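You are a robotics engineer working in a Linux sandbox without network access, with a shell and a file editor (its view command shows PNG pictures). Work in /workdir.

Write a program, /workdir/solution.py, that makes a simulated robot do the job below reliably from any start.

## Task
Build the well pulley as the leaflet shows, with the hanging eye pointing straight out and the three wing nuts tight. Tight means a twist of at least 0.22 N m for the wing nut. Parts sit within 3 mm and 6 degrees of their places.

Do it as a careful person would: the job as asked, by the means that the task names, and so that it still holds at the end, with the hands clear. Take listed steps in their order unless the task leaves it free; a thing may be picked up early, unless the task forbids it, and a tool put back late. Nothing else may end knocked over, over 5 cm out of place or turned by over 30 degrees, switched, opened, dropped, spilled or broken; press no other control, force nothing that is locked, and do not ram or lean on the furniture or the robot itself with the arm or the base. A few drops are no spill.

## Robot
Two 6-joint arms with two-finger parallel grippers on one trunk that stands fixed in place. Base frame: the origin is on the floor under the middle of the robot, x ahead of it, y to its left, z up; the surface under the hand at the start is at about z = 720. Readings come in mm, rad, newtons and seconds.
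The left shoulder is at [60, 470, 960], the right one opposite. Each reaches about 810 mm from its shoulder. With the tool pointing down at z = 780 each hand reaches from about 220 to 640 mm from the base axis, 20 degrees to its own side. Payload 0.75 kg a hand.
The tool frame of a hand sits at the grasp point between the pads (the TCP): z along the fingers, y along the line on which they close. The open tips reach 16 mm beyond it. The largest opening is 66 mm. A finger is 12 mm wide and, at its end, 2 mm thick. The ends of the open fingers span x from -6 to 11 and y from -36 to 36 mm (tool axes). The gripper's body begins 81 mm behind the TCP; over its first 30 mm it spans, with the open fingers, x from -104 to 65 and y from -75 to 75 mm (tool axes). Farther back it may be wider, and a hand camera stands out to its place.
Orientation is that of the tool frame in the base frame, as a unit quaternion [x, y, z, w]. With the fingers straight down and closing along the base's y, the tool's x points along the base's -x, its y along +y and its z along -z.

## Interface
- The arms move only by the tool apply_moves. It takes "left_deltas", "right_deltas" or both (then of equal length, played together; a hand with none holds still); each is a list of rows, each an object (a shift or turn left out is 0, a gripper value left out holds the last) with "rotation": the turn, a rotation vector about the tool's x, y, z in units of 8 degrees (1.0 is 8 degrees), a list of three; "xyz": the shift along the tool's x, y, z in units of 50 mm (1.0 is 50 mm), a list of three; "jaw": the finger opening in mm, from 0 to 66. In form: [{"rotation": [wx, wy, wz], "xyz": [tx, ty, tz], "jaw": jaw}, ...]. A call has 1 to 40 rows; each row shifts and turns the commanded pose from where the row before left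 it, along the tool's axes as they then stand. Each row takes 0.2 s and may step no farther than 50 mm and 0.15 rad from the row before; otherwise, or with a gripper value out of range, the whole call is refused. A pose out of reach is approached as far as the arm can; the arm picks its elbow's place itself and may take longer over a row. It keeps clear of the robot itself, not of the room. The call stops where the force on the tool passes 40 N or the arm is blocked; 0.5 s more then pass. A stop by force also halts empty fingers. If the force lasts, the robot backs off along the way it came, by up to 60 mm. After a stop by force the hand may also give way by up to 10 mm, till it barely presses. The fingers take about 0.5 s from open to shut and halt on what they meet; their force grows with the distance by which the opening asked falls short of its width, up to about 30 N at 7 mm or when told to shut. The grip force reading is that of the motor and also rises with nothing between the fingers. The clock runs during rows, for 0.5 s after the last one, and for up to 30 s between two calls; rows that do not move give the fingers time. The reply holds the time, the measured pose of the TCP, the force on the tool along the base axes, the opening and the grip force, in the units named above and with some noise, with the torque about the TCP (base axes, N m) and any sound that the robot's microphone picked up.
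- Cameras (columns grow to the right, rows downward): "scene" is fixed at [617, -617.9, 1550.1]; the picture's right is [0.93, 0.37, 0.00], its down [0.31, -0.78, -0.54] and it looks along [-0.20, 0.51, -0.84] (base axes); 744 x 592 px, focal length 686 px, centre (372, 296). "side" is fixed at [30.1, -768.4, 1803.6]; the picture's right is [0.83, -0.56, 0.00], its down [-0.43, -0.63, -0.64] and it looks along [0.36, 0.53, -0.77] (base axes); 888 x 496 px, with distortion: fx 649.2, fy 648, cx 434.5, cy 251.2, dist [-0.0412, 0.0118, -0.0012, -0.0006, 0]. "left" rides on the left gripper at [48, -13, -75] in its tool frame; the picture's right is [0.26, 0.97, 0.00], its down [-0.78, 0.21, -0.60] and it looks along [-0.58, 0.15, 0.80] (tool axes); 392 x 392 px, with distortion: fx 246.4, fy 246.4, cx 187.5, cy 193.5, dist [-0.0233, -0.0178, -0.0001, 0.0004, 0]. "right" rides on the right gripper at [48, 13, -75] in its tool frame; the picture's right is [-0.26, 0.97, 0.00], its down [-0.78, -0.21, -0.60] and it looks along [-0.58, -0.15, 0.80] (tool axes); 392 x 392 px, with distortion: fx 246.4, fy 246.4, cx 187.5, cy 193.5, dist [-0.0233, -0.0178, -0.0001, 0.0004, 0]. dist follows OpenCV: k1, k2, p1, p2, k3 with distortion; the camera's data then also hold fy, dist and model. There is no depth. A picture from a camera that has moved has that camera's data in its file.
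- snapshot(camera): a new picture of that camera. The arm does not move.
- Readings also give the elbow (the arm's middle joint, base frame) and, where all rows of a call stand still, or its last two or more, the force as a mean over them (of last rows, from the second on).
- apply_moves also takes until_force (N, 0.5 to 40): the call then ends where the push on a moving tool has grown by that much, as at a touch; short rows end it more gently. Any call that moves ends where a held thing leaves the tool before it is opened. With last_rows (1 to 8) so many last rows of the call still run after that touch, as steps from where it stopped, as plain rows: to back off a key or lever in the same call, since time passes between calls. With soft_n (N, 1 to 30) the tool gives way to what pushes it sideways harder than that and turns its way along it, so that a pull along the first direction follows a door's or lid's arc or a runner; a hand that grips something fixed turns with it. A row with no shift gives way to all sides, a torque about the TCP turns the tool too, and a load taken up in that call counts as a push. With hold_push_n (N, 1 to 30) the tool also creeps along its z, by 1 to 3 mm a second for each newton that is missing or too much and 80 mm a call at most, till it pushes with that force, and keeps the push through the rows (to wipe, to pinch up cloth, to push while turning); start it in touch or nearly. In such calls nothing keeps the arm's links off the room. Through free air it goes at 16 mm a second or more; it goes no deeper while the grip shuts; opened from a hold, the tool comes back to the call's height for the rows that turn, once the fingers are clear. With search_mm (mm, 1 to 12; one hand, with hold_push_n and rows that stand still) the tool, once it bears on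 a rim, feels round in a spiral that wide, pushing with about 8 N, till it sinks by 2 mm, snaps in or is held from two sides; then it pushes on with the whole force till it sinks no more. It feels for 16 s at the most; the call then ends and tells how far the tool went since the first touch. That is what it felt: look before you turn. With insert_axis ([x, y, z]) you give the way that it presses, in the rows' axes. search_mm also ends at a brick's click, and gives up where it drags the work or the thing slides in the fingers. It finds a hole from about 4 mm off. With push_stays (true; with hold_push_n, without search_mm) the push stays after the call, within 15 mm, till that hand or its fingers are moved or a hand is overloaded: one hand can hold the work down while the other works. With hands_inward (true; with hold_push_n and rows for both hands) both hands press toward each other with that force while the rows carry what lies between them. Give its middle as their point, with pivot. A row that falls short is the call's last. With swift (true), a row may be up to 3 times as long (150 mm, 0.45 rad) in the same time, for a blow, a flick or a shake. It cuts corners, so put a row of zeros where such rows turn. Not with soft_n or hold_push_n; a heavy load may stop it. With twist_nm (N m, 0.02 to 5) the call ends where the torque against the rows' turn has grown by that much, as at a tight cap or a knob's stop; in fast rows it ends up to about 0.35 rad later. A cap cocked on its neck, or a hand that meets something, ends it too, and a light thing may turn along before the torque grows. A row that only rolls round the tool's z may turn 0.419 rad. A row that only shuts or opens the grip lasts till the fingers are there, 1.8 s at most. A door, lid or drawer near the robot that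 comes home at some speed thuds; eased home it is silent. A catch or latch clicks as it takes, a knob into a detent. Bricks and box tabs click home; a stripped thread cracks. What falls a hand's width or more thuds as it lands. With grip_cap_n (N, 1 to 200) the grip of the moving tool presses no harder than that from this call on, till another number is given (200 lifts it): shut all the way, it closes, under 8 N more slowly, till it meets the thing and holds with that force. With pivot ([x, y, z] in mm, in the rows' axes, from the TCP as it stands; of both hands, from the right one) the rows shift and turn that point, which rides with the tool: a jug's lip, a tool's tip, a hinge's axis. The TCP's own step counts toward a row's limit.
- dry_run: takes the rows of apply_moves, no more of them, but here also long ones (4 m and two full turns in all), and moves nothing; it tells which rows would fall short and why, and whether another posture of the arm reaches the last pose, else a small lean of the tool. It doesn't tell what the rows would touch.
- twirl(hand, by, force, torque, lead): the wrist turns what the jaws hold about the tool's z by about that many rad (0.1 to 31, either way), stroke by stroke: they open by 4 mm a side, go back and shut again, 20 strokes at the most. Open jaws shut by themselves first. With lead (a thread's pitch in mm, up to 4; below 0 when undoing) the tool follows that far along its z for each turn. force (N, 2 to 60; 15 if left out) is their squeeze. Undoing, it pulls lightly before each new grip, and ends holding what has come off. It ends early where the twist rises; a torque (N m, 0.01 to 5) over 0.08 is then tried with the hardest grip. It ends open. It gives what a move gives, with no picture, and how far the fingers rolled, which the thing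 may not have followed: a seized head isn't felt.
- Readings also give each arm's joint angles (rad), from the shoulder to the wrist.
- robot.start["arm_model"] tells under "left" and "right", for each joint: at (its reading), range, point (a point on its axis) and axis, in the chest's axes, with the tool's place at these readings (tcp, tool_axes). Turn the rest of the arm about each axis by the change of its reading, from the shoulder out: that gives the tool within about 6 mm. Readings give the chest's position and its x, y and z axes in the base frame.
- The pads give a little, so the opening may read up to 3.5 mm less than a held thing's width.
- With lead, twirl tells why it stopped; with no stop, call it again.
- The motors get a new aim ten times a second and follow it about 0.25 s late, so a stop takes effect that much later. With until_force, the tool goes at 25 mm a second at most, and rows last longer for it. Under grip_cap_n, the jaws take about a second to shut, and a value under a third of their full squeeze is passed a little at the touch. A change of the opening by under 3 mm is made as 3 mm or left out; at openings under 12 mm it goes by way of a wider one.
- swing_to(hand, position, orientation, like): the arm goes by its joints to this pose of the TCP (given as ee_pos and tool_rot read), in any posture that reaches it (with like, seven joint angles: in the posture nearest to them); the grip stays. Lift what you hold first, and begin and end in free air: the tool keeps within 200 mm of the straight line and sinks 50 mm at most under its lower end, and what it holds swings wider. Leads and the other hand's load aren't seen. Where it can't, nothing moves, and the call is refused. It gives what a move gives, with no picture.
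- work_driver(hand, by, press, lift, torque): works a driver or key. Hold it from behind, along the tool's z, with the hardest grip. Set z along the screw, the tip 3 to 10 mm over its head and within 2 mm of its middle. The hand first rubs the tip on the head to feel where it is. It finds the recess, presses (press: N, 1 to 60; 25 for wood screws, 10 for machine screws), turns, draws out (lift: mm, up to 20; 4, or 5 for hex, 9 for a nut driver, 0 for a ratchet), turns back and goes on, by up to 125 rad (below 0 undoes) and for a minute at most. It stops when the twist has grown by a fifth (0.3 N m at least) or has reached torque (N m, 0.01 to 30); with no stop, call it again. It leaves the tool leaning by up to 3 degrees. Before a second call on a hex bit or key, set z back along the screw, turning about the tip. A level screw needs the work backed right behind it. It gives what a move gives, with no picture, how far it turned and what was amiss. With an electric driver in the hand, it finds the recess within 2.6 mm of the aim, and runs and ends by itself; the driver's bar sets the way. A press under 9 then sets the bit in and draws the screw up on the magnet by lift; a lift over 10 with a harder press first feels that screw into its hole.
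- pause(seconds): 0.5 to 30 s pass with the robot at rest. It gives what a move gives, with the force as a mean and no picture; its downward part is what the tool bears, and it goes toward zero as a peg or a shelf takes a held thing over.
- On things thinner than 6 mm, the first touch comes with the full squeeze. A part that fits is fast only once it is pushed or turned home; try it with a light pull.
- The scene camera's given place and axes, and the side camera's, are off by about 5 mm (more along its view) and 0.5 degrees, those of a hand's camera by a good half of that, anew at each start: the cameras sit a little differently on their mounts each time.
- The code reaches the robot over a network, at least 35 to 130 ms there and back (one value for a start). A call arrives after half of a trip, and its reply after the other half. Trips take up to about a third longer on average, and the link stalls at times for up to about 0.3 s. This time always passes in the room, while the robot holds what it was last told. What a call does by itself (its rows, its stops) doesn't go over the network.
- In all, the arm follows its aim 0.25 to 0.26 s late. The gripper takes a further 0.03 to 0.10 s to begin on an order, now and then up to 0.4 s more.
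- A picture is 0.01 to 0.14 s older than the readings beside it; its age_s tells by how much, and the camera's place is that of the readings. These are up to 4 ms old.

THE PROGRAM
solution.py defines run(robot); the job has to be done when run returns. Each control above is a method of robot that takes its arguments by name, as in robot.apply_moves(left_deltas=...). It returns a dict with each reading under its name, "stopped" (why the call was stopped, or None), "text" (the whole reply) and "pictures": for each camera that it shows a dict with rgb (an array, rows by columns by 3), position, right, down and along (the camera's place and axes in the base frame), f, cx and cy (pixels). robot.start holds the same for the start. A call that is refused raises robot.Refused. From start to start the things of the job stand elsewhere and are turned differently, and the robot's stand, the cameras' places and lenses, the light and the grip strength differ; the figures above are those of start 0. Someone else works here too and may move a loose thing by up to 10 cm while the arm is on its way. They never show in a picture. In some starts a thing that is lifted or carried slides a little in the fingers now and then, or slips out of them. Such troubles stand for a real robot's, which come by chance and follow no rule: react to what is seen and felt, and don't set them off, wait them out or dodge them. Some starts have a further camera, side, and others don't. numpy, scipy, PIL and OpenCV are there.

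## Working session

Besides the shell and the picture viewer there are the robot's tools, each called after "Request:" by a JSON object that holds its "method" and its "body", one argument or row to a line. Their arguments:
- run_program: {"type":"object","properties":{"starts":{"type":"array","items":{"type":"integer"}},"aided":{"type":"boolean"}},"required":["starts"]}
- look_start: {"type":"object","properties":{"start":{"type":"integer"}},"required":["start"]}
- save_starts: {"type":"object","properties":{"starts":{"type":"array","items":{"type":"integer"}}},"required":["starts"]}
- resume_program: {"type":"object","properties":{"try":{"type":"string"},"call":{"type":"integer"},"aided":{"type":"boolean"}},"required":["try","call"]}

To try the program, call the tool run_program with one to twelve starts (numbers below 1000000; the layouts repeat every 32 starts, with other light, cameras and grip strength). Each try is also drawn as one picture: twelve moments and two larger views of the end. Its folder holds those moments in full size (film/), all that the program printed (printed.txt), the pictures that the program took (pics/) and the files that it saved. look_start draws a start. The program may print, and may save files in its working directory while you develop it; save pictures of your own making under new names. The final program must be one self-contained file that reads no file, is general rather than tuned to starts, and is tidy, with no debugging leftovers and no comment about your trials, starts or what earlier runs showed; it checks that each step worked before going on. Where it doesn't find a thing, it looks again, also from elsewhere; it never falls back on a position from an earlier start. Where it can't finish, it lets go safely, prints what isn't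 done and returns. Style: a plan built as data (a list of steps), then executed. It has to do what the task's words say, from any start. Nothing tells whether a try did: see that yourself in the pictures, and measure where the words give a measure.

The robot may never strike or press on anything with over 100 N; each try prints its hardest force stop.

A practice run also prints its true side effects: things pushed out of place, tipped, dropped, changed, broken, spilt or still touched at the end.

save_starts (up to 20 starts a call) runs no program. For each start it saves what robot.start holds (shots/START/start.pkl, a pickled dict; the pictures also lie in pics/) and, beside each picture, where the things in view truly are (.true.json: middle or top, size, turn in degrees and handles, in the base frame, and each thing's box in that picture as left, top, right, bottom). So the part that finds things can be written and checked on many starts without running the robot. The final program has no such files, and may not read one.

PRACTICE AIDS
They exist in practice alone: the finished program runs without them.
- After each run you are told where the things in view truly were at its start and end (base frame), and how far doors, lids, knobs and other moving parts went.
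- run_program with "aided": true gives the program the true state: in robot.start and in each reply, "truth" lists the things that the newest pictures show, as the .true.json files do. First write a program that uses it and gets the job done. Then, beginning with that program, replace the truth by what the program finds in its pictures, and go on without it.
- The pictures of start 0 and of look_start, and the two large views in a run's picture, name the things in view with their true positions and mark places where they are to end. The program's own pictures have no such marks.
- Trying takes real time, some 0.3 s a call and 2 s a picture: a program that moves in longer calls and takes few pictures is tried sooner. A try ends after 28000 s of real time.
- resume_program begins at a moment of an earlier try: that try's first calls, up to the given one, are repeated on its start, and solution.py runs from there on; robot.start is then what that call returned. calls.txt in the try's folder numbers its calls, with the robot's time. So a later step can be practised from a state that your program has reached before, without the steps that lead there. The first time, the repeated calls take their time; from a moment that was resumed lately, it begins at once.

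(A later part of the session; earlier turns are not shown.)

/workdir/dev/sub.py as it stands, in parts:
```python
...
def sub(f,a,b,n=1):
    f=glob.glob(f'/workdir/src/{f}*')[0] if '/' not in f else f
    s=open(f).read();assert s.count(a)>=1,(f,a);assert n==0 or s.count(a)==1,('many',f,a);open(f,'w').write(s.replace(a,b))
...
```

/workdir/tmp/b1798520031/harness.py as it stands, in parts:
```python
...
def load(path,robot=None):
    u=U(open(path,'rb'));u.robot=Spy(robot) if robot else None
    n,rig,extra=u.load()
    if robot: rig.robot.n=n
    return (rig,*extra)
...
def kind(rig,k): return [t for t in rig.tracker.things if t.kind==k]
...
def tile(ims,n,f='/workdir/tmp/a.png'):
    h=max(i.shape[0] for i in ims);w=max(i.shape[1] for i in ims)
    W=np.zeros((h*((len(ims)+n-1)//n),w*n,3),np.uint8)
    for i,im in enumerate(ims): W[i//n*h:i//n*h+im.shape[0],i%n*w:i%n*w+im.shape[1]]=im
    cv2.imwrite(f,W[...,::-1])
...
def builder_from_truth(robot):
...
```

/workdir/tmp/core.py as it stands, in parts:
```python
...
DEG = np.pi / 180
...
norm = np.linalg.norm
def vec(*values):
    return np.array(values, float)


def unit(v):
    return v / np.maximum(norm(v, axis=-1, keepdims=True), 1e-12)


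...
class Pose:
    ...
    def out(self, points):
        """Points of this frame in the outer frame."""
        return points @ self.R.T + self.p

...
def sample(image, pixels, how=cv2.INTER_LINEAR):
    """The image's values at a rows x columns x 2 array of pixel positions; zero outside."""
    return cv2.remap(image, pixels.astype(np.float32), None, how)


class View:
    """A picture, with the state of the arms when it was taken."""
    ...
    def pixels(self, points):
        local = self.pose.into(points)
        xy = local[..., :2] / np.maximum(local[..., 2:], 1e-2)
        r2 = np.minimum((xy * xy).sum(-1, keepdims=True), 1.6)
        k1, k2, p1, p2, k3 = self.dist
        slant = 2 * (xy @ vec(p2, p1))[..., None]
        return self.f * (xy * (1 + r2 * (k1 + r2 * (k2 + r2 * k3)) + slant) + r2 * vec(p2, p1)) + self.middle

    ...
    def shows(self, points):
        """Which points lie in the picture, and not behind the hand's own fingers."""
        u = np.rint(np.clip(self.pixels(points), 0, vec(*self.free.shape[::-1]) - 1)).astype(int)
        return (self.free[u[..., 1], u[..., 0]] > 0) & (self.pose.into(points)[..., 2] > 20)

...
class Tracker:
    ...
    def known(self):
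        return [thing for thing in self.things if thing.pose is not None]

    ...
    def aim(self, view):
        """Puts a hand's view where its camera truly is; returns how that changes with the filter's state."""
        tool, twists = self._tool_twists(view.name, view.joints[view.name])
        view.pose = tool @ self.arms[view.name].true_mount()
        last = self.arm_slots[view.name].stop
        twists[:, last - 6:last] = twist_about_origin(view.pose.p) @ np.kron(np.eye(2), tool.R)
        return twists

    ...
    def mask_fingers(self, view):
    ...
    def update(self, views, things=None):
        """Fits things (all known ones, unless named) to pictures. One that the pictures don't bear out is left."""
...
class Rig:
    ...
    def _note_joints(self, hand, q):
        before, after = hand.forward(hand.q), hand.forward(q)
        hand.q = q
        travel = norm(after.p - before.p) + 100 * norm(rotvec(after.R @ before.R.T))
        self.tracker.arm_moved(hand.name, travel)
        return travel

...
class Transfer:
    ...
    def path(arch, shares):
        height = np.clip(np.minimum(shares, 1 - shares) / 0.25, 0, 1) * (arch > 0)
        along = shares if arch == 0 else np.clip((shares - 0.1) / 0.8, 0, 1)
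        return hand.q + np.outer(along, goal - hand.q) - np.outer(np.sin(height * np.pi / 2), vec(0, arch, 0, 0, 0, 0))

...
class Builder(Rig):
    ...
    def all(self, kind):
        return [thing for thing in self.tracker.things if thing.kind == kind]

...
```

Request:
{"method": "run_program", "body": {
  "starts": [2,3,9,28,20,12,6,17,5,7],
  "aided": true
}}

```text
start 2: the program ran to its end; ended at 182 s after 70 calls; force stops 0; side effects: none; picture: runs/019_start2/film.png
truly, at the start (base frame, mm): studded strap middle [565.0, -25.0, 753.0], turned -90.0 degrees; nylon washer middle [510.0, -290.0, 739.0], turned -90.0 degrees; nylon washer middle [510.0, -348.0, 739.0], turned -90.0 degrees; brass bush middle [635.0, -219.0, 728.0], turned -91.0 degrees; pulley wheel middle [536.0, 215.0, 742.0], turned -161.0 degrees; spacer sleeve middle [638.0, -265.0, 728.0], turned -93.0 degrees; hanging eye middle [594.0, -400.0, 733.0], turned 176.0 degrees; drilled strap middle [493.0, 327.0, 739.0], turned 10.0 degrees; wing nut middle [407.0, -227.0, 730.0], turned -85.0 degrees; wing nut middle [609.0, -320.0, 735.0], turned -105.0 degrees; wing nut middle [489.0, -401.0, 726.0], turned -17.0 degrees; small parts board middle [515.0, -290.0, 732.0], turned -90.0 degrees; rubber work mat middle [565.0, -25.0, 722.0], turned -90.0 degrees; wheel board middle [505.0, 258.0, 729.0], turned -80.0 degrees; leaflet middle [750.0, -10.0, 853.0], turned -90.0 degrees; blue t-shirt middle [563.0, -656.0, 765.0], its own corners (two of the hem, then the upper outer ends) [[663.0, -700.0, 722.0], [630.0, -681.0, 721.0], [660.0, -616.0, 750.0], [660.0, -631.0, 724.0]], the middle of its top edge [505.0, -634.0, 798.0], 12% lying open
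truly, at the end (base frame, mm): studded strap middle [565.0, -25.0, 753.0], turned -90.0 degrees; nylon washer middle [510.0, -290.0, 739.0], turned -90.0 degrees; nylon washer middle [510.0, -348.0, 739.0], turned -90.0 degrees; brass bush middle [635.0, -219.0, 728.0], turned -91.0 degrees; pulley wheel middle [536.0, 215.0, 742.0], turned -161.0 degrees; spacer sleeve middle [638.0, -265.0, 728.0], turned -93.0 degrees; hanging eye middle [594.0, -400.0, 733.0], turned 176.0 degrees; drilled strap middle [493.0, 327.0, 739.0], turned 10.0 degrees; wing nut middle [407.0, -227.0, 730.0], turned -85.0 degrees; wing nut middle [609.0, -320.0, 735.0], turned -105.0 degrees; wing nut middle [489.0, -401.0, 726.0], turned -17.0 degrees; small parts board middle [515.0, -290.0, 732.0], turned -90.0 degrees; blue t-shirt middle [563.0, -656.0, 765.0], its own corners (two of the hem, then the upper outer ends) [[663.0, -700.0, 722.0], [630.0, -681.0, 721.0], [660.0, -616.0, 750.0], [660.0, -631.0, 724.0]], the middle of its top edge [505.0, -634.0, 798.0], 12% lying open; rubber work mat middle [565.0, -25.0, 722.0], turned -90.0 degrees; wheel board middle [505.0, 258.0, 729.0], turned -80.0 degrees; leaflet middle [750.0, -10.0, 853.0], turned -90.0 degrees

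start 3: the program ran to its end; ended at 127 s after 50 calls; force stops 0; side effects: none; picture: runs/019_start3/film.png
truly, at the start (base frame, mm): studded strap middle [422.0, -42.0, 753.0], turned -90.0 degrees; nylon washer middle [410.0, -290.0, 739.0], turned -90.0 degrees; nylon washer middle [410.0, -348.0, 739.0], turned -90.0 degrees; brass bush middle [311.0, -229.0, 742.0], turned -142.0 degrees; pulley wheel middle [428.0, 240.0, 742.0], turned 96.0 degrees; spacer sleeve middle [356.0, -245.0, 747.0], turned -4.0 degrees; hanging eye middle [480.0, -319.0, 745.0], turned -90.0 degrees; drilled strap middle [397.0, 351.0, 739.0], turned 3.0 degrees; wing nut middle [537.0, -236.0, 726.0], turned 99.0 degrees; wing nut middle [343.0, -290.0, 739.0], turned -90.0 degrees; wing nut middle [343.0, -348.0, 739.0], turned -90.0 degrees; rubber work mat middle [422.0, -42.0, 722.0], turned -90.0 degrees; small parts board middle [415.0, -290.0, 732.0], turned -90.0 degrees; leaflet middle [650.0, -10.0, 853.0], turned -90.0 degrees; wheel board middle [401.0, 281.0, 729.0], turned -87.0 degrees; blue t-shirt middle [464.0, -656.0, 765.0], its own corners (two of the hem, then the upper outer ends) [[563.0, -700.0, 722.0], [530.0, -681.0, 721.0], [560.0, -616.0, 750.0], [561.0, -631.0, 724.0]], the middle of its top edge [405.0, -634.0, 798.0], 12% lying open
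truly, at the end (base frame, mm): studded strap middle [422.0, -42.0, 753.0], turned -90.0 degrees; nylon washer middle [410.0, -290.0, 739.0], turned -90.0 degrees; nylon washer middle [410.0, -348.0, 739.0], turned -90.0 degrees; brass bush middle [311.0, -229.0, 742.0], turned -142.0 degrees; pulley wheel middle [428.0, 240.0, 742.0], turned 96.0 degrees; spacer sleeve middle [356.0, -245.0, 747.0], turned -4.0 degrees; hanging eye middle [480.0, -319.0, 745.0], turned -90.0 degrees; drilled strap middle [397.0, 351.0, 739.0], turned 3.0 degrees; wing nut middle [537.0, -236.0, 726.0], turned 99.0 degrees; wing nut middle [343.0, -290.0, 739.0], turned -90.0 degrees; wing nut middle [343.0, -348.0, 739.0], turned -90.0 degrees; small parts board middle [415.0, -290.0, 732.0], turned -90.0 degrees; blue t-shirt middle [464.0, -656.0, 765.0], its own corners (two of the hem, then the upper outer ends) [[563.0, -700.0, 722.0], [530.0, -681.0, 721.0], [560.0, -616.0, 750.0], [561.0, -631.0, 724.0]], the middle of its top edge [405.0, -634.0, 798.0], 12% lying open; wheel board middle [401.0, 281.0, 729.0], turned -87.0 degrees; rubber work mat middle [422.0, -42.0, 722.0], turned -90.0 degrees; low wooden stool middle [613.0, 600.0, 790.0], turned -93.0 degrees

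start 9: the program ran to its end; ended at 123 s after 50 calls; force stops 0; side effects: none; picture: runs/019_start9/film.png
truly, at the start (base frame, mm): studded strap middle [515.0, 25.0, 753.0], turned -90.0 degrees; nylon washer middle [460.0, -240.0, 739.0], turned -90.0 degrees; nylon washer middle [460.0, -298.0, 739.0], turned -90.0 degrees; brass bush middle [375.0, -186.0, 742.0], turned -34.0 degrees; pulley wheel middle [462.0, 273.0, 742.0], turned -94.0 degrees; spacer sleeve middle [499.0, -141.0, 738.0], turned 59.0 degrees; hanging eye middle [530.0, -269.0, 745.0], turned -90.0 degrees; drilled strap middle [471.0, 387.0, 739.0], turned -4.0 degrees; wing nut middle [583.0, -179.0, 726.0], turned 85.0 degrees; wing nut middle [393.0, -240.0, 739.0], turned -90.0 degrees; wing nut middle [393.0, -298.0, 739.0], turned -90.0 degrees; small parts board middle [465.0, -240.0, 732.0], turned -90.0 degrees; rubber work mat middle [515.0, 25.0, 722.0], turned -90.0 degrees; leaflet middle [700.0, 40.0, 853.0], turned -90.0 degrees; wheel board middle [466.0, 318.0, 729.0], turned -94.0 degrees
truly, at the end (base frame, mm): studded strap middle [515.0, 25.0, 753.0], turned -90.0 degrees; nylon washer middle [460.0, -240.0, 739.0], turned -90.0 degrees; nylon washer middle [460.0, -298.0, 739.0], turned -90.0 degrees; brass bush middle [375.0, -186.0, 742.0], turned -34.0 degrees; pulley wheel middle [462.0, 273.0, 742.0], turned -94.0 degrees; spacer sleeve middle [499.0, -141.0, 738.0], turned 59.0 degrees; hanging eye middle [530.0, -269.0, 745.0], turned -90.0 degrees; drilled strap middle [471.0, 387.0, 739.0], turned -4.0 degrees; wing nut middle [583.0, -179.0, 726.0], turned 85.0 degrees; wing nut middle [393.0, -240.0, 739.0],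 turned -90.0 degrees; wing nut middle [393.0, -298.0, 739.0], turned -90.0 degrees; small parts board middle [465.0, -240.0, 732.0], turned -90.0 degrees; blue t-shirt middle [513.0, -606.0, 765.0], its own corners (two of the hem, then the upper outer ends) [[613.0, -650.0, 722.0], [580.0, -631.0, 721.0], [610.0, -566.0, 750.0], [610.0, -581.0, 724.0]], the middle of its top edge [455.0, -584.0, 798.0], 12% lying open; wheel board middle [466.0, 318.0, 729.0], turned -94.0 degrees; rubber work mat middle [515.0, 25.0, 722.0], turned -90.0 degrees; leaflet middle [700.0, 40.0, 853.0], turned -90.0 degrees

start 28: the program ran to its end; ended at 128 s after 51 calls; force stops 0; side effects: none; picture: runs/019_start28/film.png
truly, at the start (base frame, mm): studded strap middle [493.0, 12.0, 753.0], turned -85.0 degrees; nylon washer middle [460.0, -240.0, 739.0], turned -90.0 degrees; nylon washer middle [460.0, -298.0, 739.0], turned -90.0 degrees; brass bush middle [363.0, -251.0, 742.0], turned 4.0 degrees; pulley wheel middle [466.0, 264.0, 742.0], turned 55.0 degrees; spacer sleeve middle [531.0, -211.0, 747.0], turned 55.0 degrees; hanging eye middle [577.0, -297.0, 736.0], turned -160.0 degrees; drilled strap middle [470.0, 399.0, 739.0], turned -4.0 degrees; wing nut middle [587.0, -194.0, 726.0], turned 82.0 degrees; wing nut middle [393.0, -240.0, 739.0], turned -90.0 degrees; wing nut middle [375.0, -319.0, 735.0], turned -125.0 degrees; small parts board middle [465.0, -240.0, 732.0], turned -90.0 degrees; rubber work mat middle [493.0, 12.0, 722.0], turned -85.0 degrees; wheel board middle [465.0, 329.0, 729.0], turned -94.0 degrees; leaflet middle [700.0, 40.0, 853.0], turned -90.0 degrees; blue t-shirt middle [514.0, -606.0, 765.0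], its own corners (two of the hem, then the upper outer ends) [[613.0, -650.0, 722.0], [580.0, -631.0, 721.0], [610.0, -566.0, 750.0], [611.0, -581.0, 724.0]], the middle of its top edge [455.0, -584.0, 798.0], 12% lying open
truly, at the end (base frame, mm): studded strap middle [493.0, 12.0, 753.0], turned -85.0 degrees; nylon washer middle [460.0, -240.0, 739.0], turned -90.0 degrees; nylon washer middle [460.0, -298.0, 739.0], turned -90.0 degrees; brass bush middle [363.0, -251.0, 742.0], turned 4.0 degrees; pulley wheel middle [466.0, 264.0, 742.0], turned 55.0 degrees; spacer sleeve middle [531.0, -211.0, 747.0], turned 55.0 degrees; hanging eye middle [577.0, -297.0, 736.0], turned -160.0 degrees; drilled strap middle [470.0, 399.0, 739.0], turned -4.0 degrees; wing nut middle [587.0, -194.0, 726.0], turned 82.0 degrees; wing nut middle [393.0, -240.0, 739.0], turned -90.0 degrees; wing nut middle [375.0, -319.0, 735.0], turned -125.0 degrees; small parts board middle [465.0, -240.0, 732.0], turned -90.0 degrees; blue t-shirt middle [514.0, -606.0, 765.0], its own corners (two of the hem, then the upper outer ends) [[613.0, -650.0, 722.0], [580.0, -631.0, 721.0], [610.0, -566.0, 750.0], [611.0, -581.0, 724.0]], the middle of its top edge [455.0, -584.0, 798.0], 12% lying open; wheel board middle [465.0, 329.0, 729.0], turned -94.0 degrees; rubber work mat middle [493.0, 12.0, 722.0], turned -85.0 degrees

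start 20: the program ran to its end; ended at 126 s after 54 calls; force stops 0; side effects: none; picture: runs/019_start20/film.png
truly, at the start (base frame, mm): studded strap middle [439.0, 141.0, 753.0], turned -15.0 degrees; nylon washer middle [417.0, -241.0, 739.0], turned -86.0 degrees; nylon washer middle [421.0, -299.0, 739.0], turned -86.0 degrees; brass bush middle [475.0, -199.0, 742.0], turned -165.0 degrees; pulley wheel middle [424.0, 281.0, 742.0], turned -85.0 degrees; spacer sleeve middle [294.0, -242.0, 728.0], turned 92.0 degrees; hanging eye middle [489.0, -265.0, 745.0], turned -86.0 degrees; drilled strap middle [415.0, 395.0, 739.0], turned 5.0 degrees; wing nut middle [330.0, -151.0, 728.0], turned 58.0 degrees; wing nut middle [456.0, -349.0, 728.0], turned -90.0 degrees; wing nut middle [358.0, -318.0, 735.0], turned 57.0 degrees; rubber work mat middle [465.0, 25.0, 722.0], turned -90.0 degrees; small parts board middle [422.0, -240.0, 732.0], turned -86.0 degrees; wheel board middle [421.0, 326.0, 729.0], turned -85.0 degrees; leaflet middle [650.0, 40.0, 853.0], turned -90.0 degrees
truly, at the end (base frame, mm): studded strap middle [439.0, 141.0, 753.0], turned -15.0 degrees; nylon washer middle [417.0, -241.0, 739.0], turned -86.0 degrees; nylon washer middle [421.0, -299.0, 739.0], turned -86.0 degrees; brass bush middle [475.0, -199.0, 742.0], turned -165.0 degrees; pulley wheel middle [424.0, 281.0, 742.0], turned -85.0 degrees; spacer sleeve middle [294.0, -242.0, 728.0], turned 92.0 degrees; hanging eye middle [489.0, -265.0, 745.0], turned -86.0 degrees; drilled strap middle [415.0, 395.0, 739.0], turned 5.0 degrees; wing nut middle [330.0, -151.0, 728.0], turned 58.0 degrees; wing nut middle [456.0, -349.0, 728.0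], turned -90.0 degrees; wing nut middle [358.0, -318.0, 735.0], turned 57.0 degrees; small parts board middle [422.0, -240.0, 732.0], turned -86.0 degrees; blue t-shirt middle [463.0, -606.0, 765.0], its own corners (two of the hem, then the upper outer ends) [[563.0, -650.0, 722.0], [530.0, -631.0, 721.0], [560.0, -566.0, 750.0], [560.0, -581.0, 724.0]], the middle of its top edge [405.0, -584.0, 798.0], 12% lying open; wheel board middle [421.0, 326.0, 729.0], turned -85.0 degrees; rubber work mat middle [465.0, 25.0, 722.0], turned -90.0 degrees; leaflet middle [650.0, 40.0, 853.0], turned -90.0 degrees

start 12: the program crashed; ended at 72 s after 34 calls; force stops 0; side effects: none; picture: runs/019_start12/film.png
truly, at the start (base frame, mm): studded strap middle [515.0, 75.0, 753.0], turned -90.0 degrees; nylon washer middle [460.0, -190.0, 739.0], turned -90.0 degrees; nylon washer middle [460.0, -248.0, 739.0], turned -90.0 degrees; brass bush middle [510.0, -79.0, 728.0], turned 3.0 degrees; pulley wheel middle [486.0, 244.0, 741.0], turned -78.0 degrees; spacer sleeve middle [340.0, -211.0, 728.0], turned -94.0 degrees; hanging eye middle [530.0, -219.0, 745.0], turned -90.0 degrees; drilled strap middle [465.0, 430.0, 739.0], turned 0.0 degrees; wing nut middle [415.0, -128.0, 735.0], turned -64.0 degrees; wing nut middle [524.0, -285.0, 728.0], turned 148.0 degrees; wing nut middle [393.0, -248.0, 739.0], turned -90.0 degrees; rubber work mat middle [515.0, 75.0, 722.0], turned -90.0 degrees; small parts board middle [465.0, -190.0, 732.0], turned -90.0 degrees; leaflet middle [700.0, 90.0, 853.0], turned -90.0 degrees; wheel board middle [465.0, 360.0, 729.0], turned -90.0 degrees
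truly, at the end (base frame, mm): studded strap middle [515.0, 75.0, 753.0], turned -90.0 degrees; nylon washer middle [460.0, -190.0, 739.0], turned -90.0 degrees; nylon washer middle [460.0, -248.0, 739.0], turned -90.0 degrees; brass bush middle [510.0, -79.0, 728.0], turned 3.0 degrees; pulley wheel middle [486.0, 244.0, 741.0], turned -78.0 degrees; spacer sleeve middle [340.0, -211.0, 728.0], turned -94.0 degrees; hanging eye middle [530.0, -219.0, 745.0], turned -90.0 degrees; drilled strap middle [465.0, 430.0, 739.0], turned 0.0 degrees; wing nut middle [415.0, -128.0, 735.0], turned -64.0 degrees; wing nut middle [524.0, -285.0, 728.0], turned 148.0 degrees; wing nut middle [393.0, -248.0, 739.0], turned -90.0 degrees; small parts board middle [465.0, -190.0, 732.0], turned -90.0 degrees; rubber work mat middle [515.0, 75.0, 722.0], turned -90.0 degrees; leaflet middle [700.0, 90.0, 853.0], turned -90.0 degrees; wheel board middle [465.0, 360.0, 729.0], turned -90.0 degrees; grey cloth middle [936.0, -35.0, 827.0], its own corners [[1032.0, 106.0, 838.0], [971.0, -91.0, 825.0], [976.0, -218.0, 723.0], [849.0, 30.0, 760.0]], 20% lying open
Traceback (most recent call last):
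  File "solution.py", line 22, in run
    rig.travel(h,tool);snap(h,(k,tuple(t['centre'])))
                       ~~~~^^^^^^^^^^^^^^^^^^^^^^^^^^
  File "solution.py", line 10, in snap
    v=View(h.name,*raw[-1][2:]);rig.tracker.mask_fingers(v);rig.tracker.update([v])
                                                            ~~~~~~~~~~~~~~~~~~^^^^^
  File "/workdir/tmp/b1798520031/core.py", line 734, in update
    cov = self._fit(views, things)
  File "/workdir/tmp/b1798520031/core.py", line 752, in _fit
    total, doubt = self._search(outlines)
                   ~~~~~~~~~~~~^^^^^^^^^^
  File "/workdir/tmp/b1798520031/core.py", line 698, in _search
    _, sizes, directions = np.linalg.svd(across / np.sqrt(len(across)), full_matrices=False)
                           ~~~~~~~~~~~~~^^^^^^^^^^^^^^^^^^^^^^^^^^^^^^^^^^^^^^^^^^^^^^^^^^^^
numpy.linalg.LinAlgError: SVD did not converge

start 6: the program ran to its end; ended at 155 s after 64 calls; force stops 0; side effects: none; picture: runs/019_start6/film.png
truly, at the start (base frame, mm): studded strap middle [441.0, -82.0, 753.0], turned -90.0 degrees; nylon washer middle [392.0, -344.0, 739.0], turned -87.0 degrees; nylon washer middle [395.0, -402.0, 739.0], turned -87.0 degrees; brass bush middle [529.0, -293.0, 733.0], turned -158.0 degrees; pulley wheel middle [422.0, 135.0, 742.0], turned 76.0 degrees; spacer sleeve middle [344.0, -236.0, 728.0], turned -177.0 degrees; hanging eye middle [498.0, -430.0, 733.0], turned 29.0 degrees; drilled strap middle [429.0, 288.0, 739.0], turned -5.0 degrees; wing nut middle [303.0, -250.0, 728.0], turned -84.0 degrees; wing nut middle [325.0, -348.0, 739.0], turned -87.0 degrees; wing nut middle [329.0, -405.0, 739.0], turned -87.0 degrees; rubber work mat middle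 [441.0, -82.0, 722.0], turned -90.0 degrees; small parts board middle [397.0, -344.0, 732.0], turned -87.0 degrees; wheel board middle [423.0, 217.0, 729.0], turned -95.0 degrees; leaflet middle [650.0, -60.0, 853.0], turned -90.0 degrees
truly, at the end (base frame, mm): studded strap middle [441.0, -82.0, 753.0], turned -90.0 degrees; nylon washer middle [392.0, -344.0, 739.0], turned -87.0 degrees; nylon washer middle [395.0, -402.0, 739.0], turned -87.0 degrees; brass bush middle [529.0, -293.0, 733.0], turned -158.0 degrees; pulley wheel middle [422.0, 135.0, 742.0], turned 76.0 degrees; spacer sleeve middle [344.0, -236.0, 728.0], turned -177.0 degrees; hanging eye middle [498.0, -430.0, 733.0], turned 29.0 degrees; drilled strap middle [429.0, 288.0, 739.0], turned -5.0 degrees; wing nut middle [303.0, -250.0, 728.0], turned -84.0 degrees; wing nut middle [325.0, -348.0, 739.0], turned -87.0 degrees; wing nut middle [329.0, -405.0, 739.0], turned -87.0 degrees; small parts board middle [397.0, -344.0, 732.0], turned -87.0 degrees; rubber work mat middle [441.0, -82.0, 722.0], turned -90.0 degrees; blue t-shirt middle [464.0, -706.0, 765.0], its own corners (two of the hem, then the upper outer ends) [[563.0, -750.0, 722.0], [530.0, -731.0, 721.0], [560.0, -666.0, 750.0], [561.0, -681.0, 724.0]], the middle of its top edge [405.0, -684.0, 798.0], 12% lying open; wheel board middle [423.0, 217.0, 729.0], turned -95.0 degrees; low wooden stool middle [613.0, 550.0, 790.0], turned -93.0 degrees

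start 17: the program ran to its end; ended at 131 s after 56 calls; force stops 0; side effects: none; picture: runs/019_start17/film.png
truly, at the start (base frame, mm): studded strap middle [547.0, -39.0, 753.0], turned -83.0 degrees; nylon washer middle [510.0, -290.0, 739.0], turned -90.0 degrees; nylon washer middle [510.0, -348.0, 739.0], turned -90.0 degrees; brass bush middle [411.0, -306.0, 742.0], turned -90.0 degrees; pulley wheel middle [516.0, 246.0, 742.0], turned -91.0 degrees; spacer sleeve middle [398.0, -183.0, 728.0], turned -150.0 degrees; hanging eye middle [631.0, -351.0, 736.0], turned -118.0 degrees; drilled strap middle [519.0, 361.0, 739.0], turned -1.0 degrees; wing nut middle [555.0, -231.0, 735.0], turned 166.0 degrees; wing nut middle [443.0, -290.0, 739.0], turned -90.0 degrees; wing nut middle [460.0, -348.0, 735.0], turned -54.0 degrees; small parts board middle [515.0, -290.0, 732.0], turned -90.0 degrees; rubber work mat middle [547.0, -39.0, 722.0], turned -83.0 degrees; wheel board middle [517.0, 291.0, 729.0], turned -91.0 degrees; leaflet middle [750.0, -10.0, 853.0], turned -90.0 degrees
truly, at the end (base frame, mm): studded strap middle [547.0, -39.0, 753.0], turned -83.0 degrees; nylon washer middle [510.0, -290.0, 739.0], turned -90.0 degrees; nylon washer middle [510.0, -348.0, 739.0], turned -90.0 degrees; brass bush middle [411.0, -306.0, 742.0], turned -90.0 degrees; pulley wheel middle [516.0, 246.0, 742.0], turned -91.0 degrees; spacer sleeve middle [398.0, -183.0, 728.0], turned -150.0 degrees; hanging eye middle [631.0, -351.0, 736.0], turned -118.0 degrees; drilled strap middle [519.0, 361.0, 739.0], turned -1.0 degrees; wing nut middle [555.0, -231.0, 735.0], turned 166.0 degrees; wing nut middle [443.0, -290.0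, 739.0], turned -90.0 degrees; wing nut middle [460.0, -348.0, 735.0], turned -54.0 degrees; small parts board middle [515.0, -290.0, 732.0], turned -90.0 degrees; blue t-shirt middle [563.0, -656.0, 765.0], its own corners (two of the hem, then the upper outer ends) [[663.0, -700.0, 722.0], [630.0, -681.0, 721.0], [660.0, -616.0, 750.0], [660.0, -631.0, 724.0]], the middle of its top edge [505.0, -634.0, 798.0], 12% lying open; rubber work mat middle [547.0, -39.0, 722.0], turned -83.0 degrees; wheel board middle [517.0, 291.0, 729.0], turned -91.0 degrees; leaflet middle [750.0, -10.0, 853.0], turned -90.0 degrees

start 5: the program ran to its end; ended at 130 s after 51 calls; force stops 0; side effects: none; picture: runs/019_start5/film.png
truly, at the start (base frame, mm): studded strap middle [515.0, -25.0, 753.0], turned -90.0 degrees; nylon washer middle [453.0, -288.0, 739.0], turned -85.0 degrees; nylon washer middle [459.0, -345.0, 739.0], turned -85.0 degrees; brass bush middle [425.0, -245.0, 742.0], turned -108.0 degrees; pulley wheel middle [472.0, 234.0, 742.0], turned -88.0 degrees; spacer sleeve middle [476.0, -202.0, 747.0], turned 20.0 degrees; hanging eye middle [526.0, -310.0, 745.0], turned -85.0 degrees; drilled strap middle [468.0, 349.0, 739.0], turned 2.0 degrees; wing nut middle [399.0, -197.0, 730.0], turned -172.0 degrees; wing nut middle [387.0, -294.0, 739.0], turned -85.0 degrees; wing nut middle [392.0, -351.0, 739.0], turned -85.0 degrees; small parts board middle [458.0, -287.0, 732.0], turned -85.0 degrees; rubber work mat middle [515.0, -25.0, 722.0], turned -90.0 degrees; wheel board middle [470.0, 279.0, 729.0], turned -88.0 degrees
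truly, at the end (base frame, mm): studded strap middle [515.0, -25.0, 753.0], turned -90.0 degrees; nylon washer middle [453.0, -288.0, 739.0], turned -85.0 degrees; nylon washer middle [459.0, -345.0, 739.0], turned -85.0 degrees; brass bush middle [425.0, -245.0, 742.0], turned -108.0 degrees; pulley wheel middle [472.0, 234.0, 742.0], turned -88.0 degrees; spacer sleeve middle [476.0, -202.0, 747.0], turned 20.0 degrees; hanging eye middle [526.0, -310.0, 745.0], turned -85.0 degrees; drilled strap middle [468.0, 349.0, 739.0], turned 2.0 degrees; wing nut middle [399.0, -197.0, 730.0], turned -172.0 degrees; wing nut middle [387.0, -294.0, 739.0], turned -85.0 degrees; wing nut middle [392.0, -351.0, 739.0], turned -85.0 degrees; small parts board middle [458.0, -287.0, 732.0], turned -85.0 degrees; blue t-shirt middle [513.0, -656.0, 765.0], its own corners (two of the hem, then the upper outer ends) [[613.0, -700.0, 722.0], [580.0, -681.0, 721.0], [610.0, -616.0, 750.0], [610.0, -631.0, 724.0]], the middle of its top edge [455.0, -634.0, 798.0], 12% lying open; rubber work mat middle [515.0, -25.0, 722.0], turned -90.0 degrees; wheel board middle [470.0, 279.0, 729.0], turned -88.0 degrees; leaflet middle [700.0, -10.0, 853.0], turned -90.0 degrees

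start 7: the program ran to its end; ended at 116 s after 49 calls; force stops 0; side effects: none; picture: runs/019_start7/film.png
truly, at the start (base frame, mm): studded strap middle [533.0, -90.0, 753.0], turned -88.0 degrees; nylon washer middle [510.0, -340.0, 739.0], turned -90.0 degrees; nylon washer middle [510.0, -398.0, 739.0], turned -90.0 degrees; brass bush middle [496.0, -296.0, 742.0], turned -37.0 degrees; pulley wheel middle [523.0, 184.0, 742.0], turned 82.0 degrees; spacer sleeve middle [549.0, -270.0, 747.0], turned -38.0 degrees; hanging eye middle [605.0, -401.0, 736.0], turned 152.0 degrees; drilled strap middle [506.0, 292.0, 739.0], turned -4.0 degrees; wing nut middle [622.0, -290.0, 733.0], turned 12.0 degrees; wing nut middle [443.0, -340.0, 739.0], turned -90.0 degrees; wing nut middle [443.0, -398.0, 739.0], turned -90.0 degrees; rubber work mat middle [533.0, -90.0, 722.0], turned -88.0 degrees; small parts board middle [515.0, -340.0, 732.0], turned -90.0 degrees; wheel board middle [501.0, 222.0, 729.0], turned -94.0 degrees; blue t-shirt middle [563.0, -706.0, 765.0], its own corners (two of the hem, then the upper outer ends) [[663.0, -750.0, 722.0], [630.0, -731.0, 721.0], [660.0, -666.0, 750.0], [660.0, -681.0, 724.0]], the middle of its top edge [505.0, -684.0, 798.0], 12% lying open
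truly, at the end (base frame, mm): studded strap middle [533.0, -90.0, 753.0], turned -88.0 degrees; nylon washer middle [510.0, -340.0, 739.0], turned -90.0 degrees; nylon washer middle [510.0, -398.0, 739.0], turned -90.0 degrees; brass bush middle [496.0, -296.0, 742.0], turned -37.0 degrees; pulley wheel middle [523.0, 184.0, 742.0], turned 82.0 degrees; spacer sleeve middle [549.0, -270.0, 747.0], turned -38.0 degrees; hanging eye middle [605.0, -401.0, 736.0], turned 152.0 degrees; drilled strap middle [506.0, 292.0, 739.0], turned -4.0 degrees; wing nut middle [622.0, -290.0, 733.0], turned 12.0 degrees; wing nut middle [443.0, -340.0, 739.0], turned -90.0 degrees; wing nut middle [443.0, -398.0, 739.0], turned -90.0 degrees; small parts board middle [515.0, -340.0, 732.0], turned -90.0 degrees; blue t-shirt middle [563.0, -706.0, 765.0], its own corners (two of the hem, then the upper outer ends) [[663.0, -750.0, 722.0], [630.0, -731.0, 721.0], [660.0, -666.0, 750.0], [660.0, -681.0, 724.0]], the middle of its top edge [505.0, -684.0, 798.0], 12% lying open; rubber work mat middle [533.0, -90.0, 722.0], turned -88.0 degrees; wheel board middle [501.0, 222.0, 729.0], turned -94.0 degrees
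```

```bash
cd /workdir; cat > dev/offline.py <<'E'
import sys;sys.path[:0]=['/workdir/tmp','/workdir/dev']
from harness import *
import glob
class Fake:
    Refused=RuntimeError
    def __init__(s,start): s.start=start
def raw(s,n='019'):
    return pickle.load(open(glob.glob(f'/workdir/runs/{n}_start{s}/raw.pkl')[0],'rb'))
def feed(rig,r):
    tag,name,pic,joints,jaws=r
    for n,h in rig.hands.items(): rig._note_joints(h,joints[n])
    v=View(name,pic,joints,jaws);rig.tracker.mask_fingers(v);return v
STARTS=[2,3,9,28,20,12,6,17,5,7]
E
python3 - <<'E'
import sys;sys.path[:0]=['dev']
from offline import *
start,R,err=raw(12);rig=builder_from_truth(Fake(start))
np.seterr(all='raise',under='ignore')
for r in R:
    v=feed(rig,r);rig.tracker.update([v]);print(r[0],r[1],[(t.kind[:5],round(float(t.support),2)) for t in rig.tracker.known() if t.shown])
E
python3 - <<'E'
import sys;sys.path[:0]=['/workdir/dev']
from offline import *
start,R,err=raw(2)
tile([r[2]['rgb'] for r in R[:20]],5)
E
```

```text
survey left [('wheel', 0.99), ('drill', 1.0)]
survey left [('wheel', 0.93), ('leafl', 0.42), ('drill', 0.99)]
survey left [('mat', 0.75), ('wheel', 0.89), ('leafl', 0.51), ('studd', 0.85), ('drill', 0.8)]
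survey left [('mat', 0.69), ('wheel', 0.93), ('leafl', 0.94), ('studd', 0.93), ('drill', 0.93)]
survey left [('mat', 0.54), ('wheel', 0.72), ('leafl', 0.65), ('studd', 0.95)]
survey left [('mat', 0.97), ('wheel', 0.77), ('leafl', 0.61), ('studd', 0.92)]
survey left [('mat', 0.92), ('parts', 0.98), ('wheel', 0.66), ('leafl', 0.8), ('studd', 0.96)]
survey right [('parts', 0.96), ('nut', 0.86)]
survey right [('parts', 1.0), ('washe', 0.79)]
survey right [('parts', 0.87), ('eye', 0.69), ('washe', 0.96), ('washe', 0.97), ('nut', 0.96)]
survey right [('mat', 0.69), ('parts', 0.75), ('leafl', 0.41), ('eye', 0.72), ('washe', 0.91), ('washe', 0.95), ('nut', 0.88)]
survey right [('mat', 0.7), ('parts', 0.87), ('leafl', 0.9), ('eye', 0.83), ('washe', 0.88), ('washe', 0.86), ('nut', 0.8)]
survey right [('mat', 0.98), ('parts', 0.92), ('leafl', 0.73), ('studd', 0.97), ('eye', 0.65), ('washe', 0.98), ('washe', 0.96), ('nut', 0.85)]
survey right [('mat', 0.91), ('parts', 0.99), ('leafl', 0.54), ('studd', 0.87), ('eye', 0.73), ('washe', 0.97), ('washe', 0.92)]
('bush', (510.0, -79.0, 728.0)) right [('mat', 0.69), ('parts', 0.28), ('leafl', 0.75), ('studd', 0.5), ('eye', 0.29)]
('bush', (510.0, -79.0, 728.0)) right [('mat', 1.0), ('parts', 0.86), ('leafl', 1.0), ('studd', 0.85), ('eye', 0.79), ('washe', 0.98), ('washe', 0.98), ('nut', 0.88)]
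```

View /workdir/tmp/a.png

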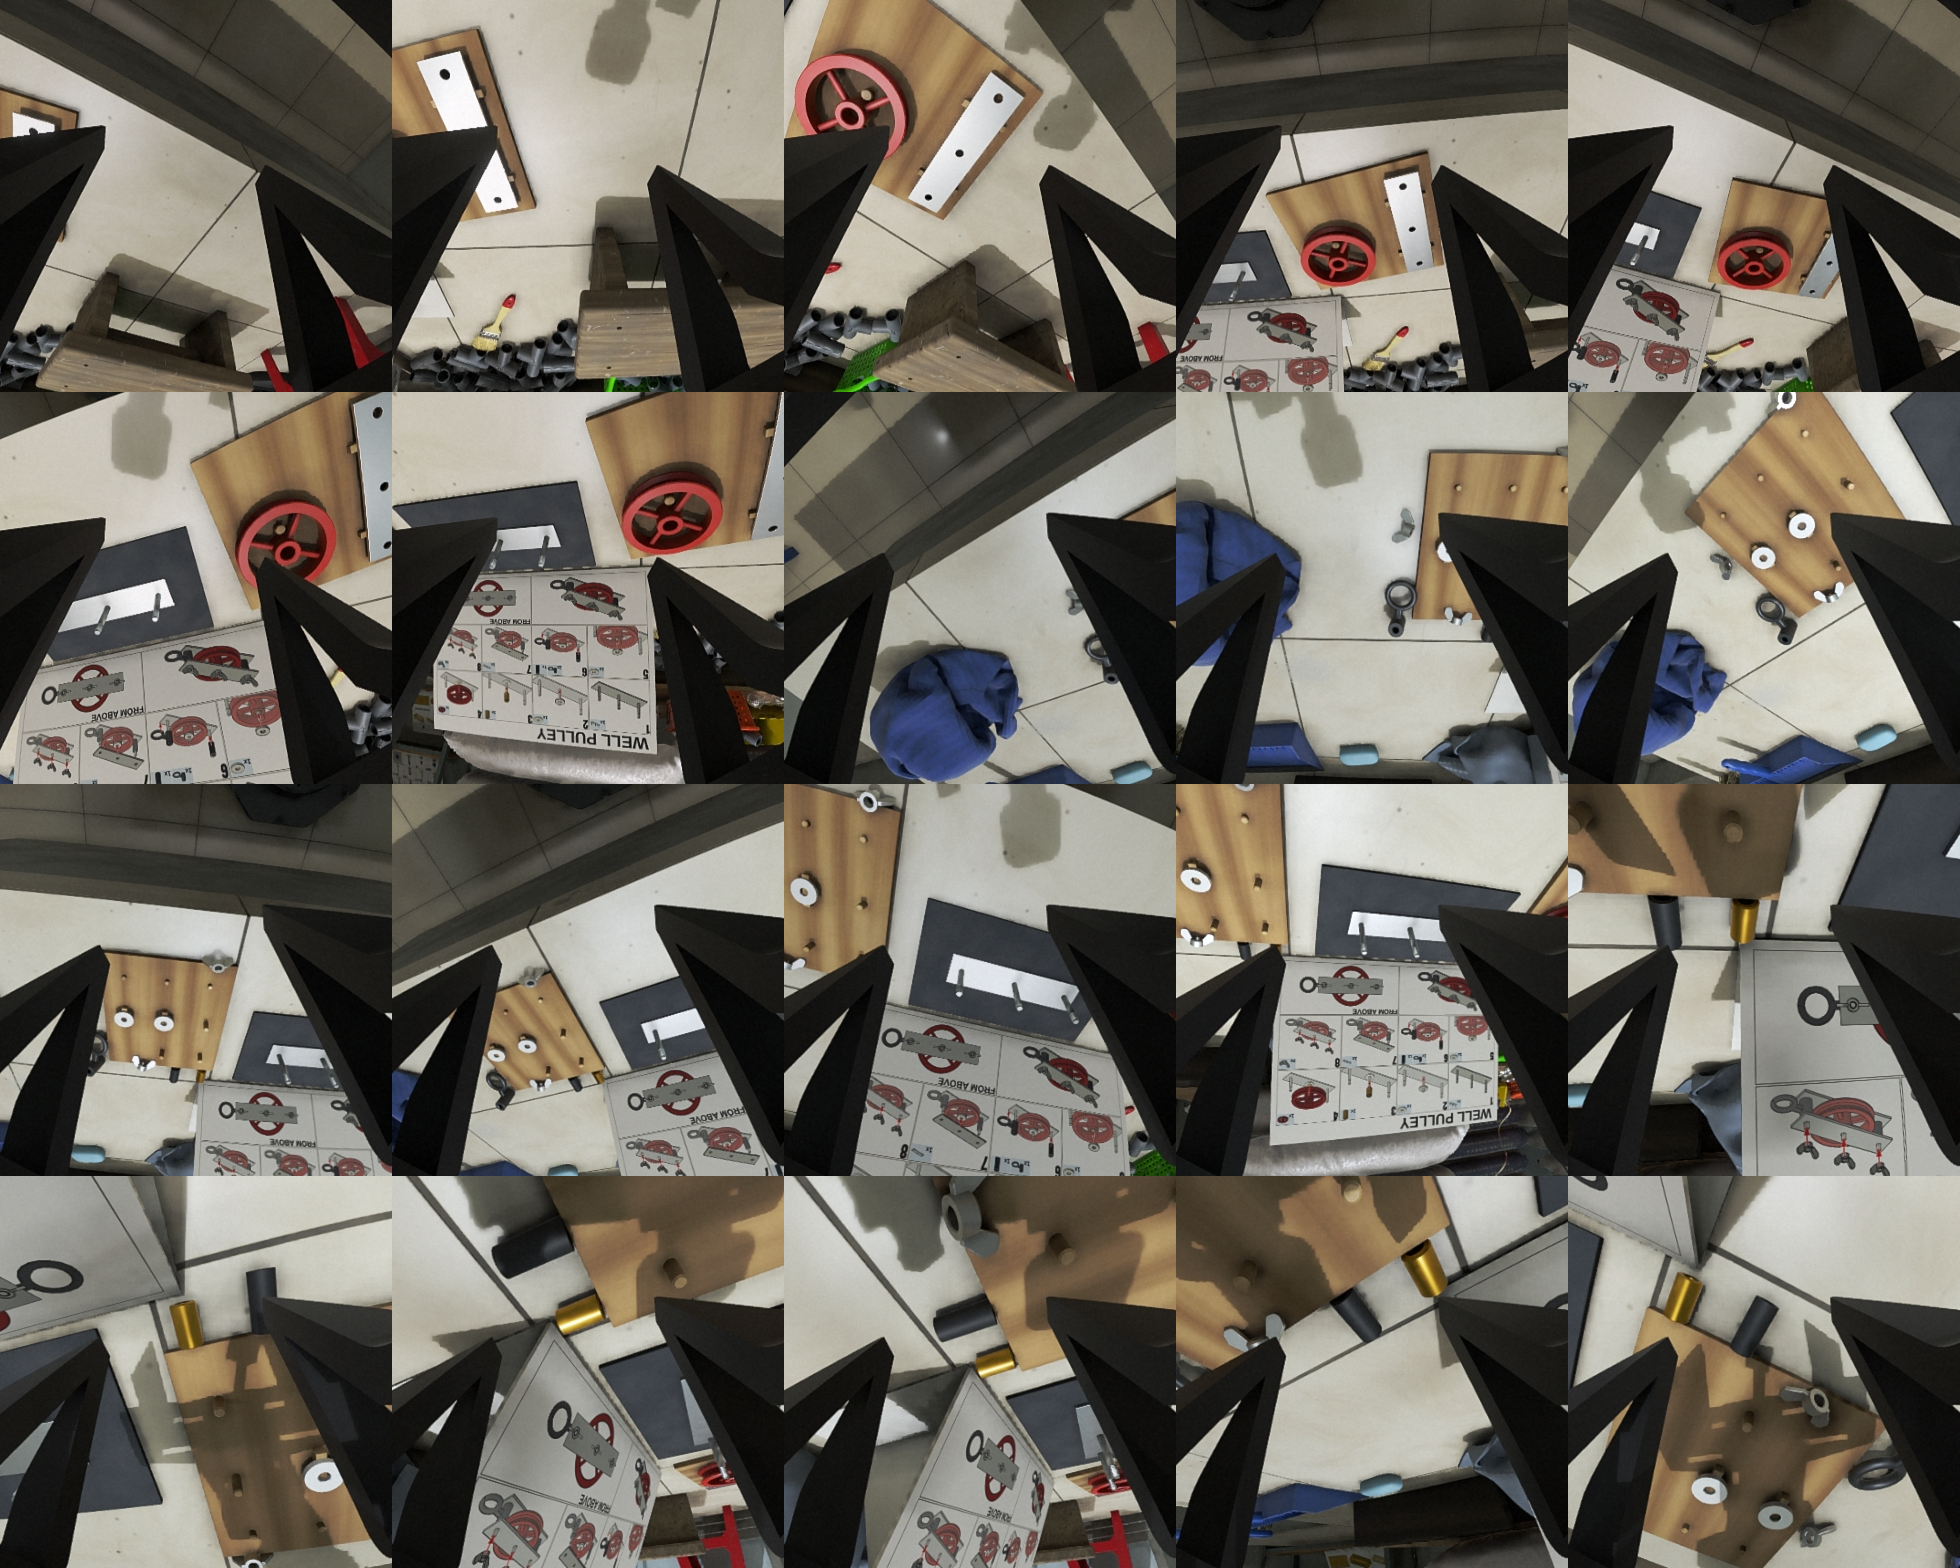

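```bash
cd /workdir; python3 - <<'E'
import sys;sys.path[:0]=['dev']
from sub import *
sub('p3',"        _, sizes, directions = np.linalg.svd(across / np.sqrt(len(across)), full_matrices=False)\n",
"        squares, directions = np.linalg.eigh(across.T @ across / len(across))\n        sizes, directions = np.sqrt(np.abs(squares[::-1])), directions.T[::-1]\n")
E
cat src/p*.py > tmp/core.py; python3 - <<'E'
import sys;sys.path[:0]=['/workdir/dev']
from offline import *
np.set_printoptions(precision=2)
SP={'mat':[(x,y,5) for x in(-120,0,120) for y in(-70,70)],'parts board':[(x,y,9) for x in(-80,-30,30,80) for y in(-95,-40,30,95)],'studded strap':[(x,y,4) for x in(-40,40) for y in(-15,15)],'drilled strap':[(x,y,4) for x in(-40,40) for y in(-15,15)],
'wheel':[(51,0,22),(-51,0,22),(0,51,22),(0,-51,22)],'washer':[(9,0,4),(-9,0,4),(0,9,4)],'bush':[(3,0,10),(-3,0,10),(0,3,6),(0,0,5)],'sleeve':[(0,0,10),(0,0,20)],'eye':[(61.3,0,17.5),(43.3,18,17.5),(0,0,10)],'nut':[(14,0,12),(-14,0,12),(6,0,3)]}
C={k:[] for k in [*SP,'table']};rect=[]
for s in STARTS:
    start,R,err=raw(s);rig=builder_from_truth(Fake(start));V=[]
    for r in R[:14]: v=feed(rig,r);rig.tracker.update([v]);V.append(v)
    line=[]
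    for v in V:
        rig.tracker.aim(v)
        for t in rig.tracker.known():
            if t.kind in SP:
                P=t.pose.out(np.array(SP[t.kind],float));P=P[v.shows(P)&(norm(P-v.pose.p,axis=1)<420)]
                if len(P): C[t.kind]+=list(sample(v.colour,v.pixels(P)[None])[0])
        P=rig.all('parts board')[0].pose.out(np.array([(150,y,0) for y in range(-80,120,40)],float));P=P[v.shows(P)]
        if len(P): c=sample(v.colour,v.pixels(P)[None])[0];C['table']+=list(c);line+=list(c)
    print(s,'table',np.median(line,0),'errs',rig.right.errors[:6]/DEG)
    L=rig.all('leaflet')[0]
    if L.pose is not None and len(rect)<2:
        u,w=np.meshgrid(np.arange(-220,220,.5),np.arange(290,-10,-.5));d=unit(vec(0,96,265))
        P=L.pose.out(u[...,None]*X+w[...,None]*d)
        for v in (V[6],V[13]): rect.append(sample(v.rgb,v.pixels(P)))
for k,c in C.items(): print('%14s'%k,len(c),*[np.percentile(np.array(c)[:,i],(3,20,50,80,97)) for i in range(3)])
tile(rect,2)
E
```

```text
2 table [1.81 0.06 0.  ] errs [-0.18  0.44 -0.3  -0.41  2.98 -0.06]
3 table [1.95 0.18 0.06] errs [-1.01 -0.1   0.51  2.88  0.34  4.61]
9 table [1.61 0.29 0.06] errs [ 0.38  0.08  0.13 -1.72  0.65 -0.49]
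28 table [1.83 0.25 0.09] errs [-0.76 -0.25 -0.03  2.74  0.58  2.68]
20 table [1.82 0.05 0.02] errs [ 0.49  0.22 -0.23 -1.97  1.27 -4.42]
12 table [1.79 0.15 0.05] errs [-0.14 -0.43  0.42  0.97 -1.32 -2.7 ]
6 table [1.8  0.22 0.08] errs [ 0.41  0.54 -0.59 -1.95  1.87  2.83]
17 table [1.99 0.18 0.01] errs [ 0.18  0.    0.07 -0.64 -0.92  2.25]
5 table [1.73 0.22 0.04] errs [-0.3  -0.6   0.43  2.78 -3.26 -0.19]
7 table [1.75 0.24 0.05] errs [-1.33 -0.31  0.2   4.78 -1.22 -2.9 ]
           mat 198 [0.97 1.05 1.11 1.15 1.21] [-0.16 -0.05  0.01  0.04  0.06] [-0.07 -0.03 -0.01  0.01  0.03]
   parts board 584 [0.98 1.34 1.48 1.58 1.73] [0.28 0.62 0.76 0.81 0.85] [0.11 0.23 0.28 0.33 0.37]
 studded strap 141 [1.61 1.8  1.93 2.04 2.04] [-0.06  0.    0.03  0.09  0.14] [-0.03 -0.    0.    0.02  0.04]
 drilled strap 133 [1.57 1.68 1.87 2.01 2.04] [-0.02 -0.    0.01  0.04  0.11] [-0.03 -0.01 -0.    0.02  0.04]
         wheel 155 [1.27 1.33 1.39 1.47 1.63] [0.62 0.92 1.16 1.31 1.46] [0.57 0.86 1.05 1.2  1.28]
        washer 256 [1.67 1.83 1.93 2.   2.04] [-0.05 -0.    0.06  0.11  0.13] [-0.03 -0.    0.01  0.03  0.06]
          bush 130 [0.81 0.97 1.1  1.28 1.73] [0.48 1.28 1.66 2.02 2.2 ] [0.07 0.35 0.47 0.51 0.59]
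        sleeve 40 [0.67 0.69 0.76 0.85 1.07] [0.07 0.18 0.24 0.32 0.36] [0.   0.04 0.07 0.13 0.16]
           eye 85 [0.77 0.86 1.03 1.18 1.44] [-0.11  0.08  0.16  0.41  0.57] [-0.03  0.03  0.07  0.17  0.23]
           nut 141 [1.03 1.16 1.43 1.64 1.89] [0.05 0.13 0.29 0.47 0.64] [0.01 0.04 0.1  0.18 0.25]
         table 147 [1.56 1.73 1.8  1.93 2.01] [0.02 0.09 0.19 0.24 0.36] [-0.    0.01  0.05  0.07  0.1 ]
```

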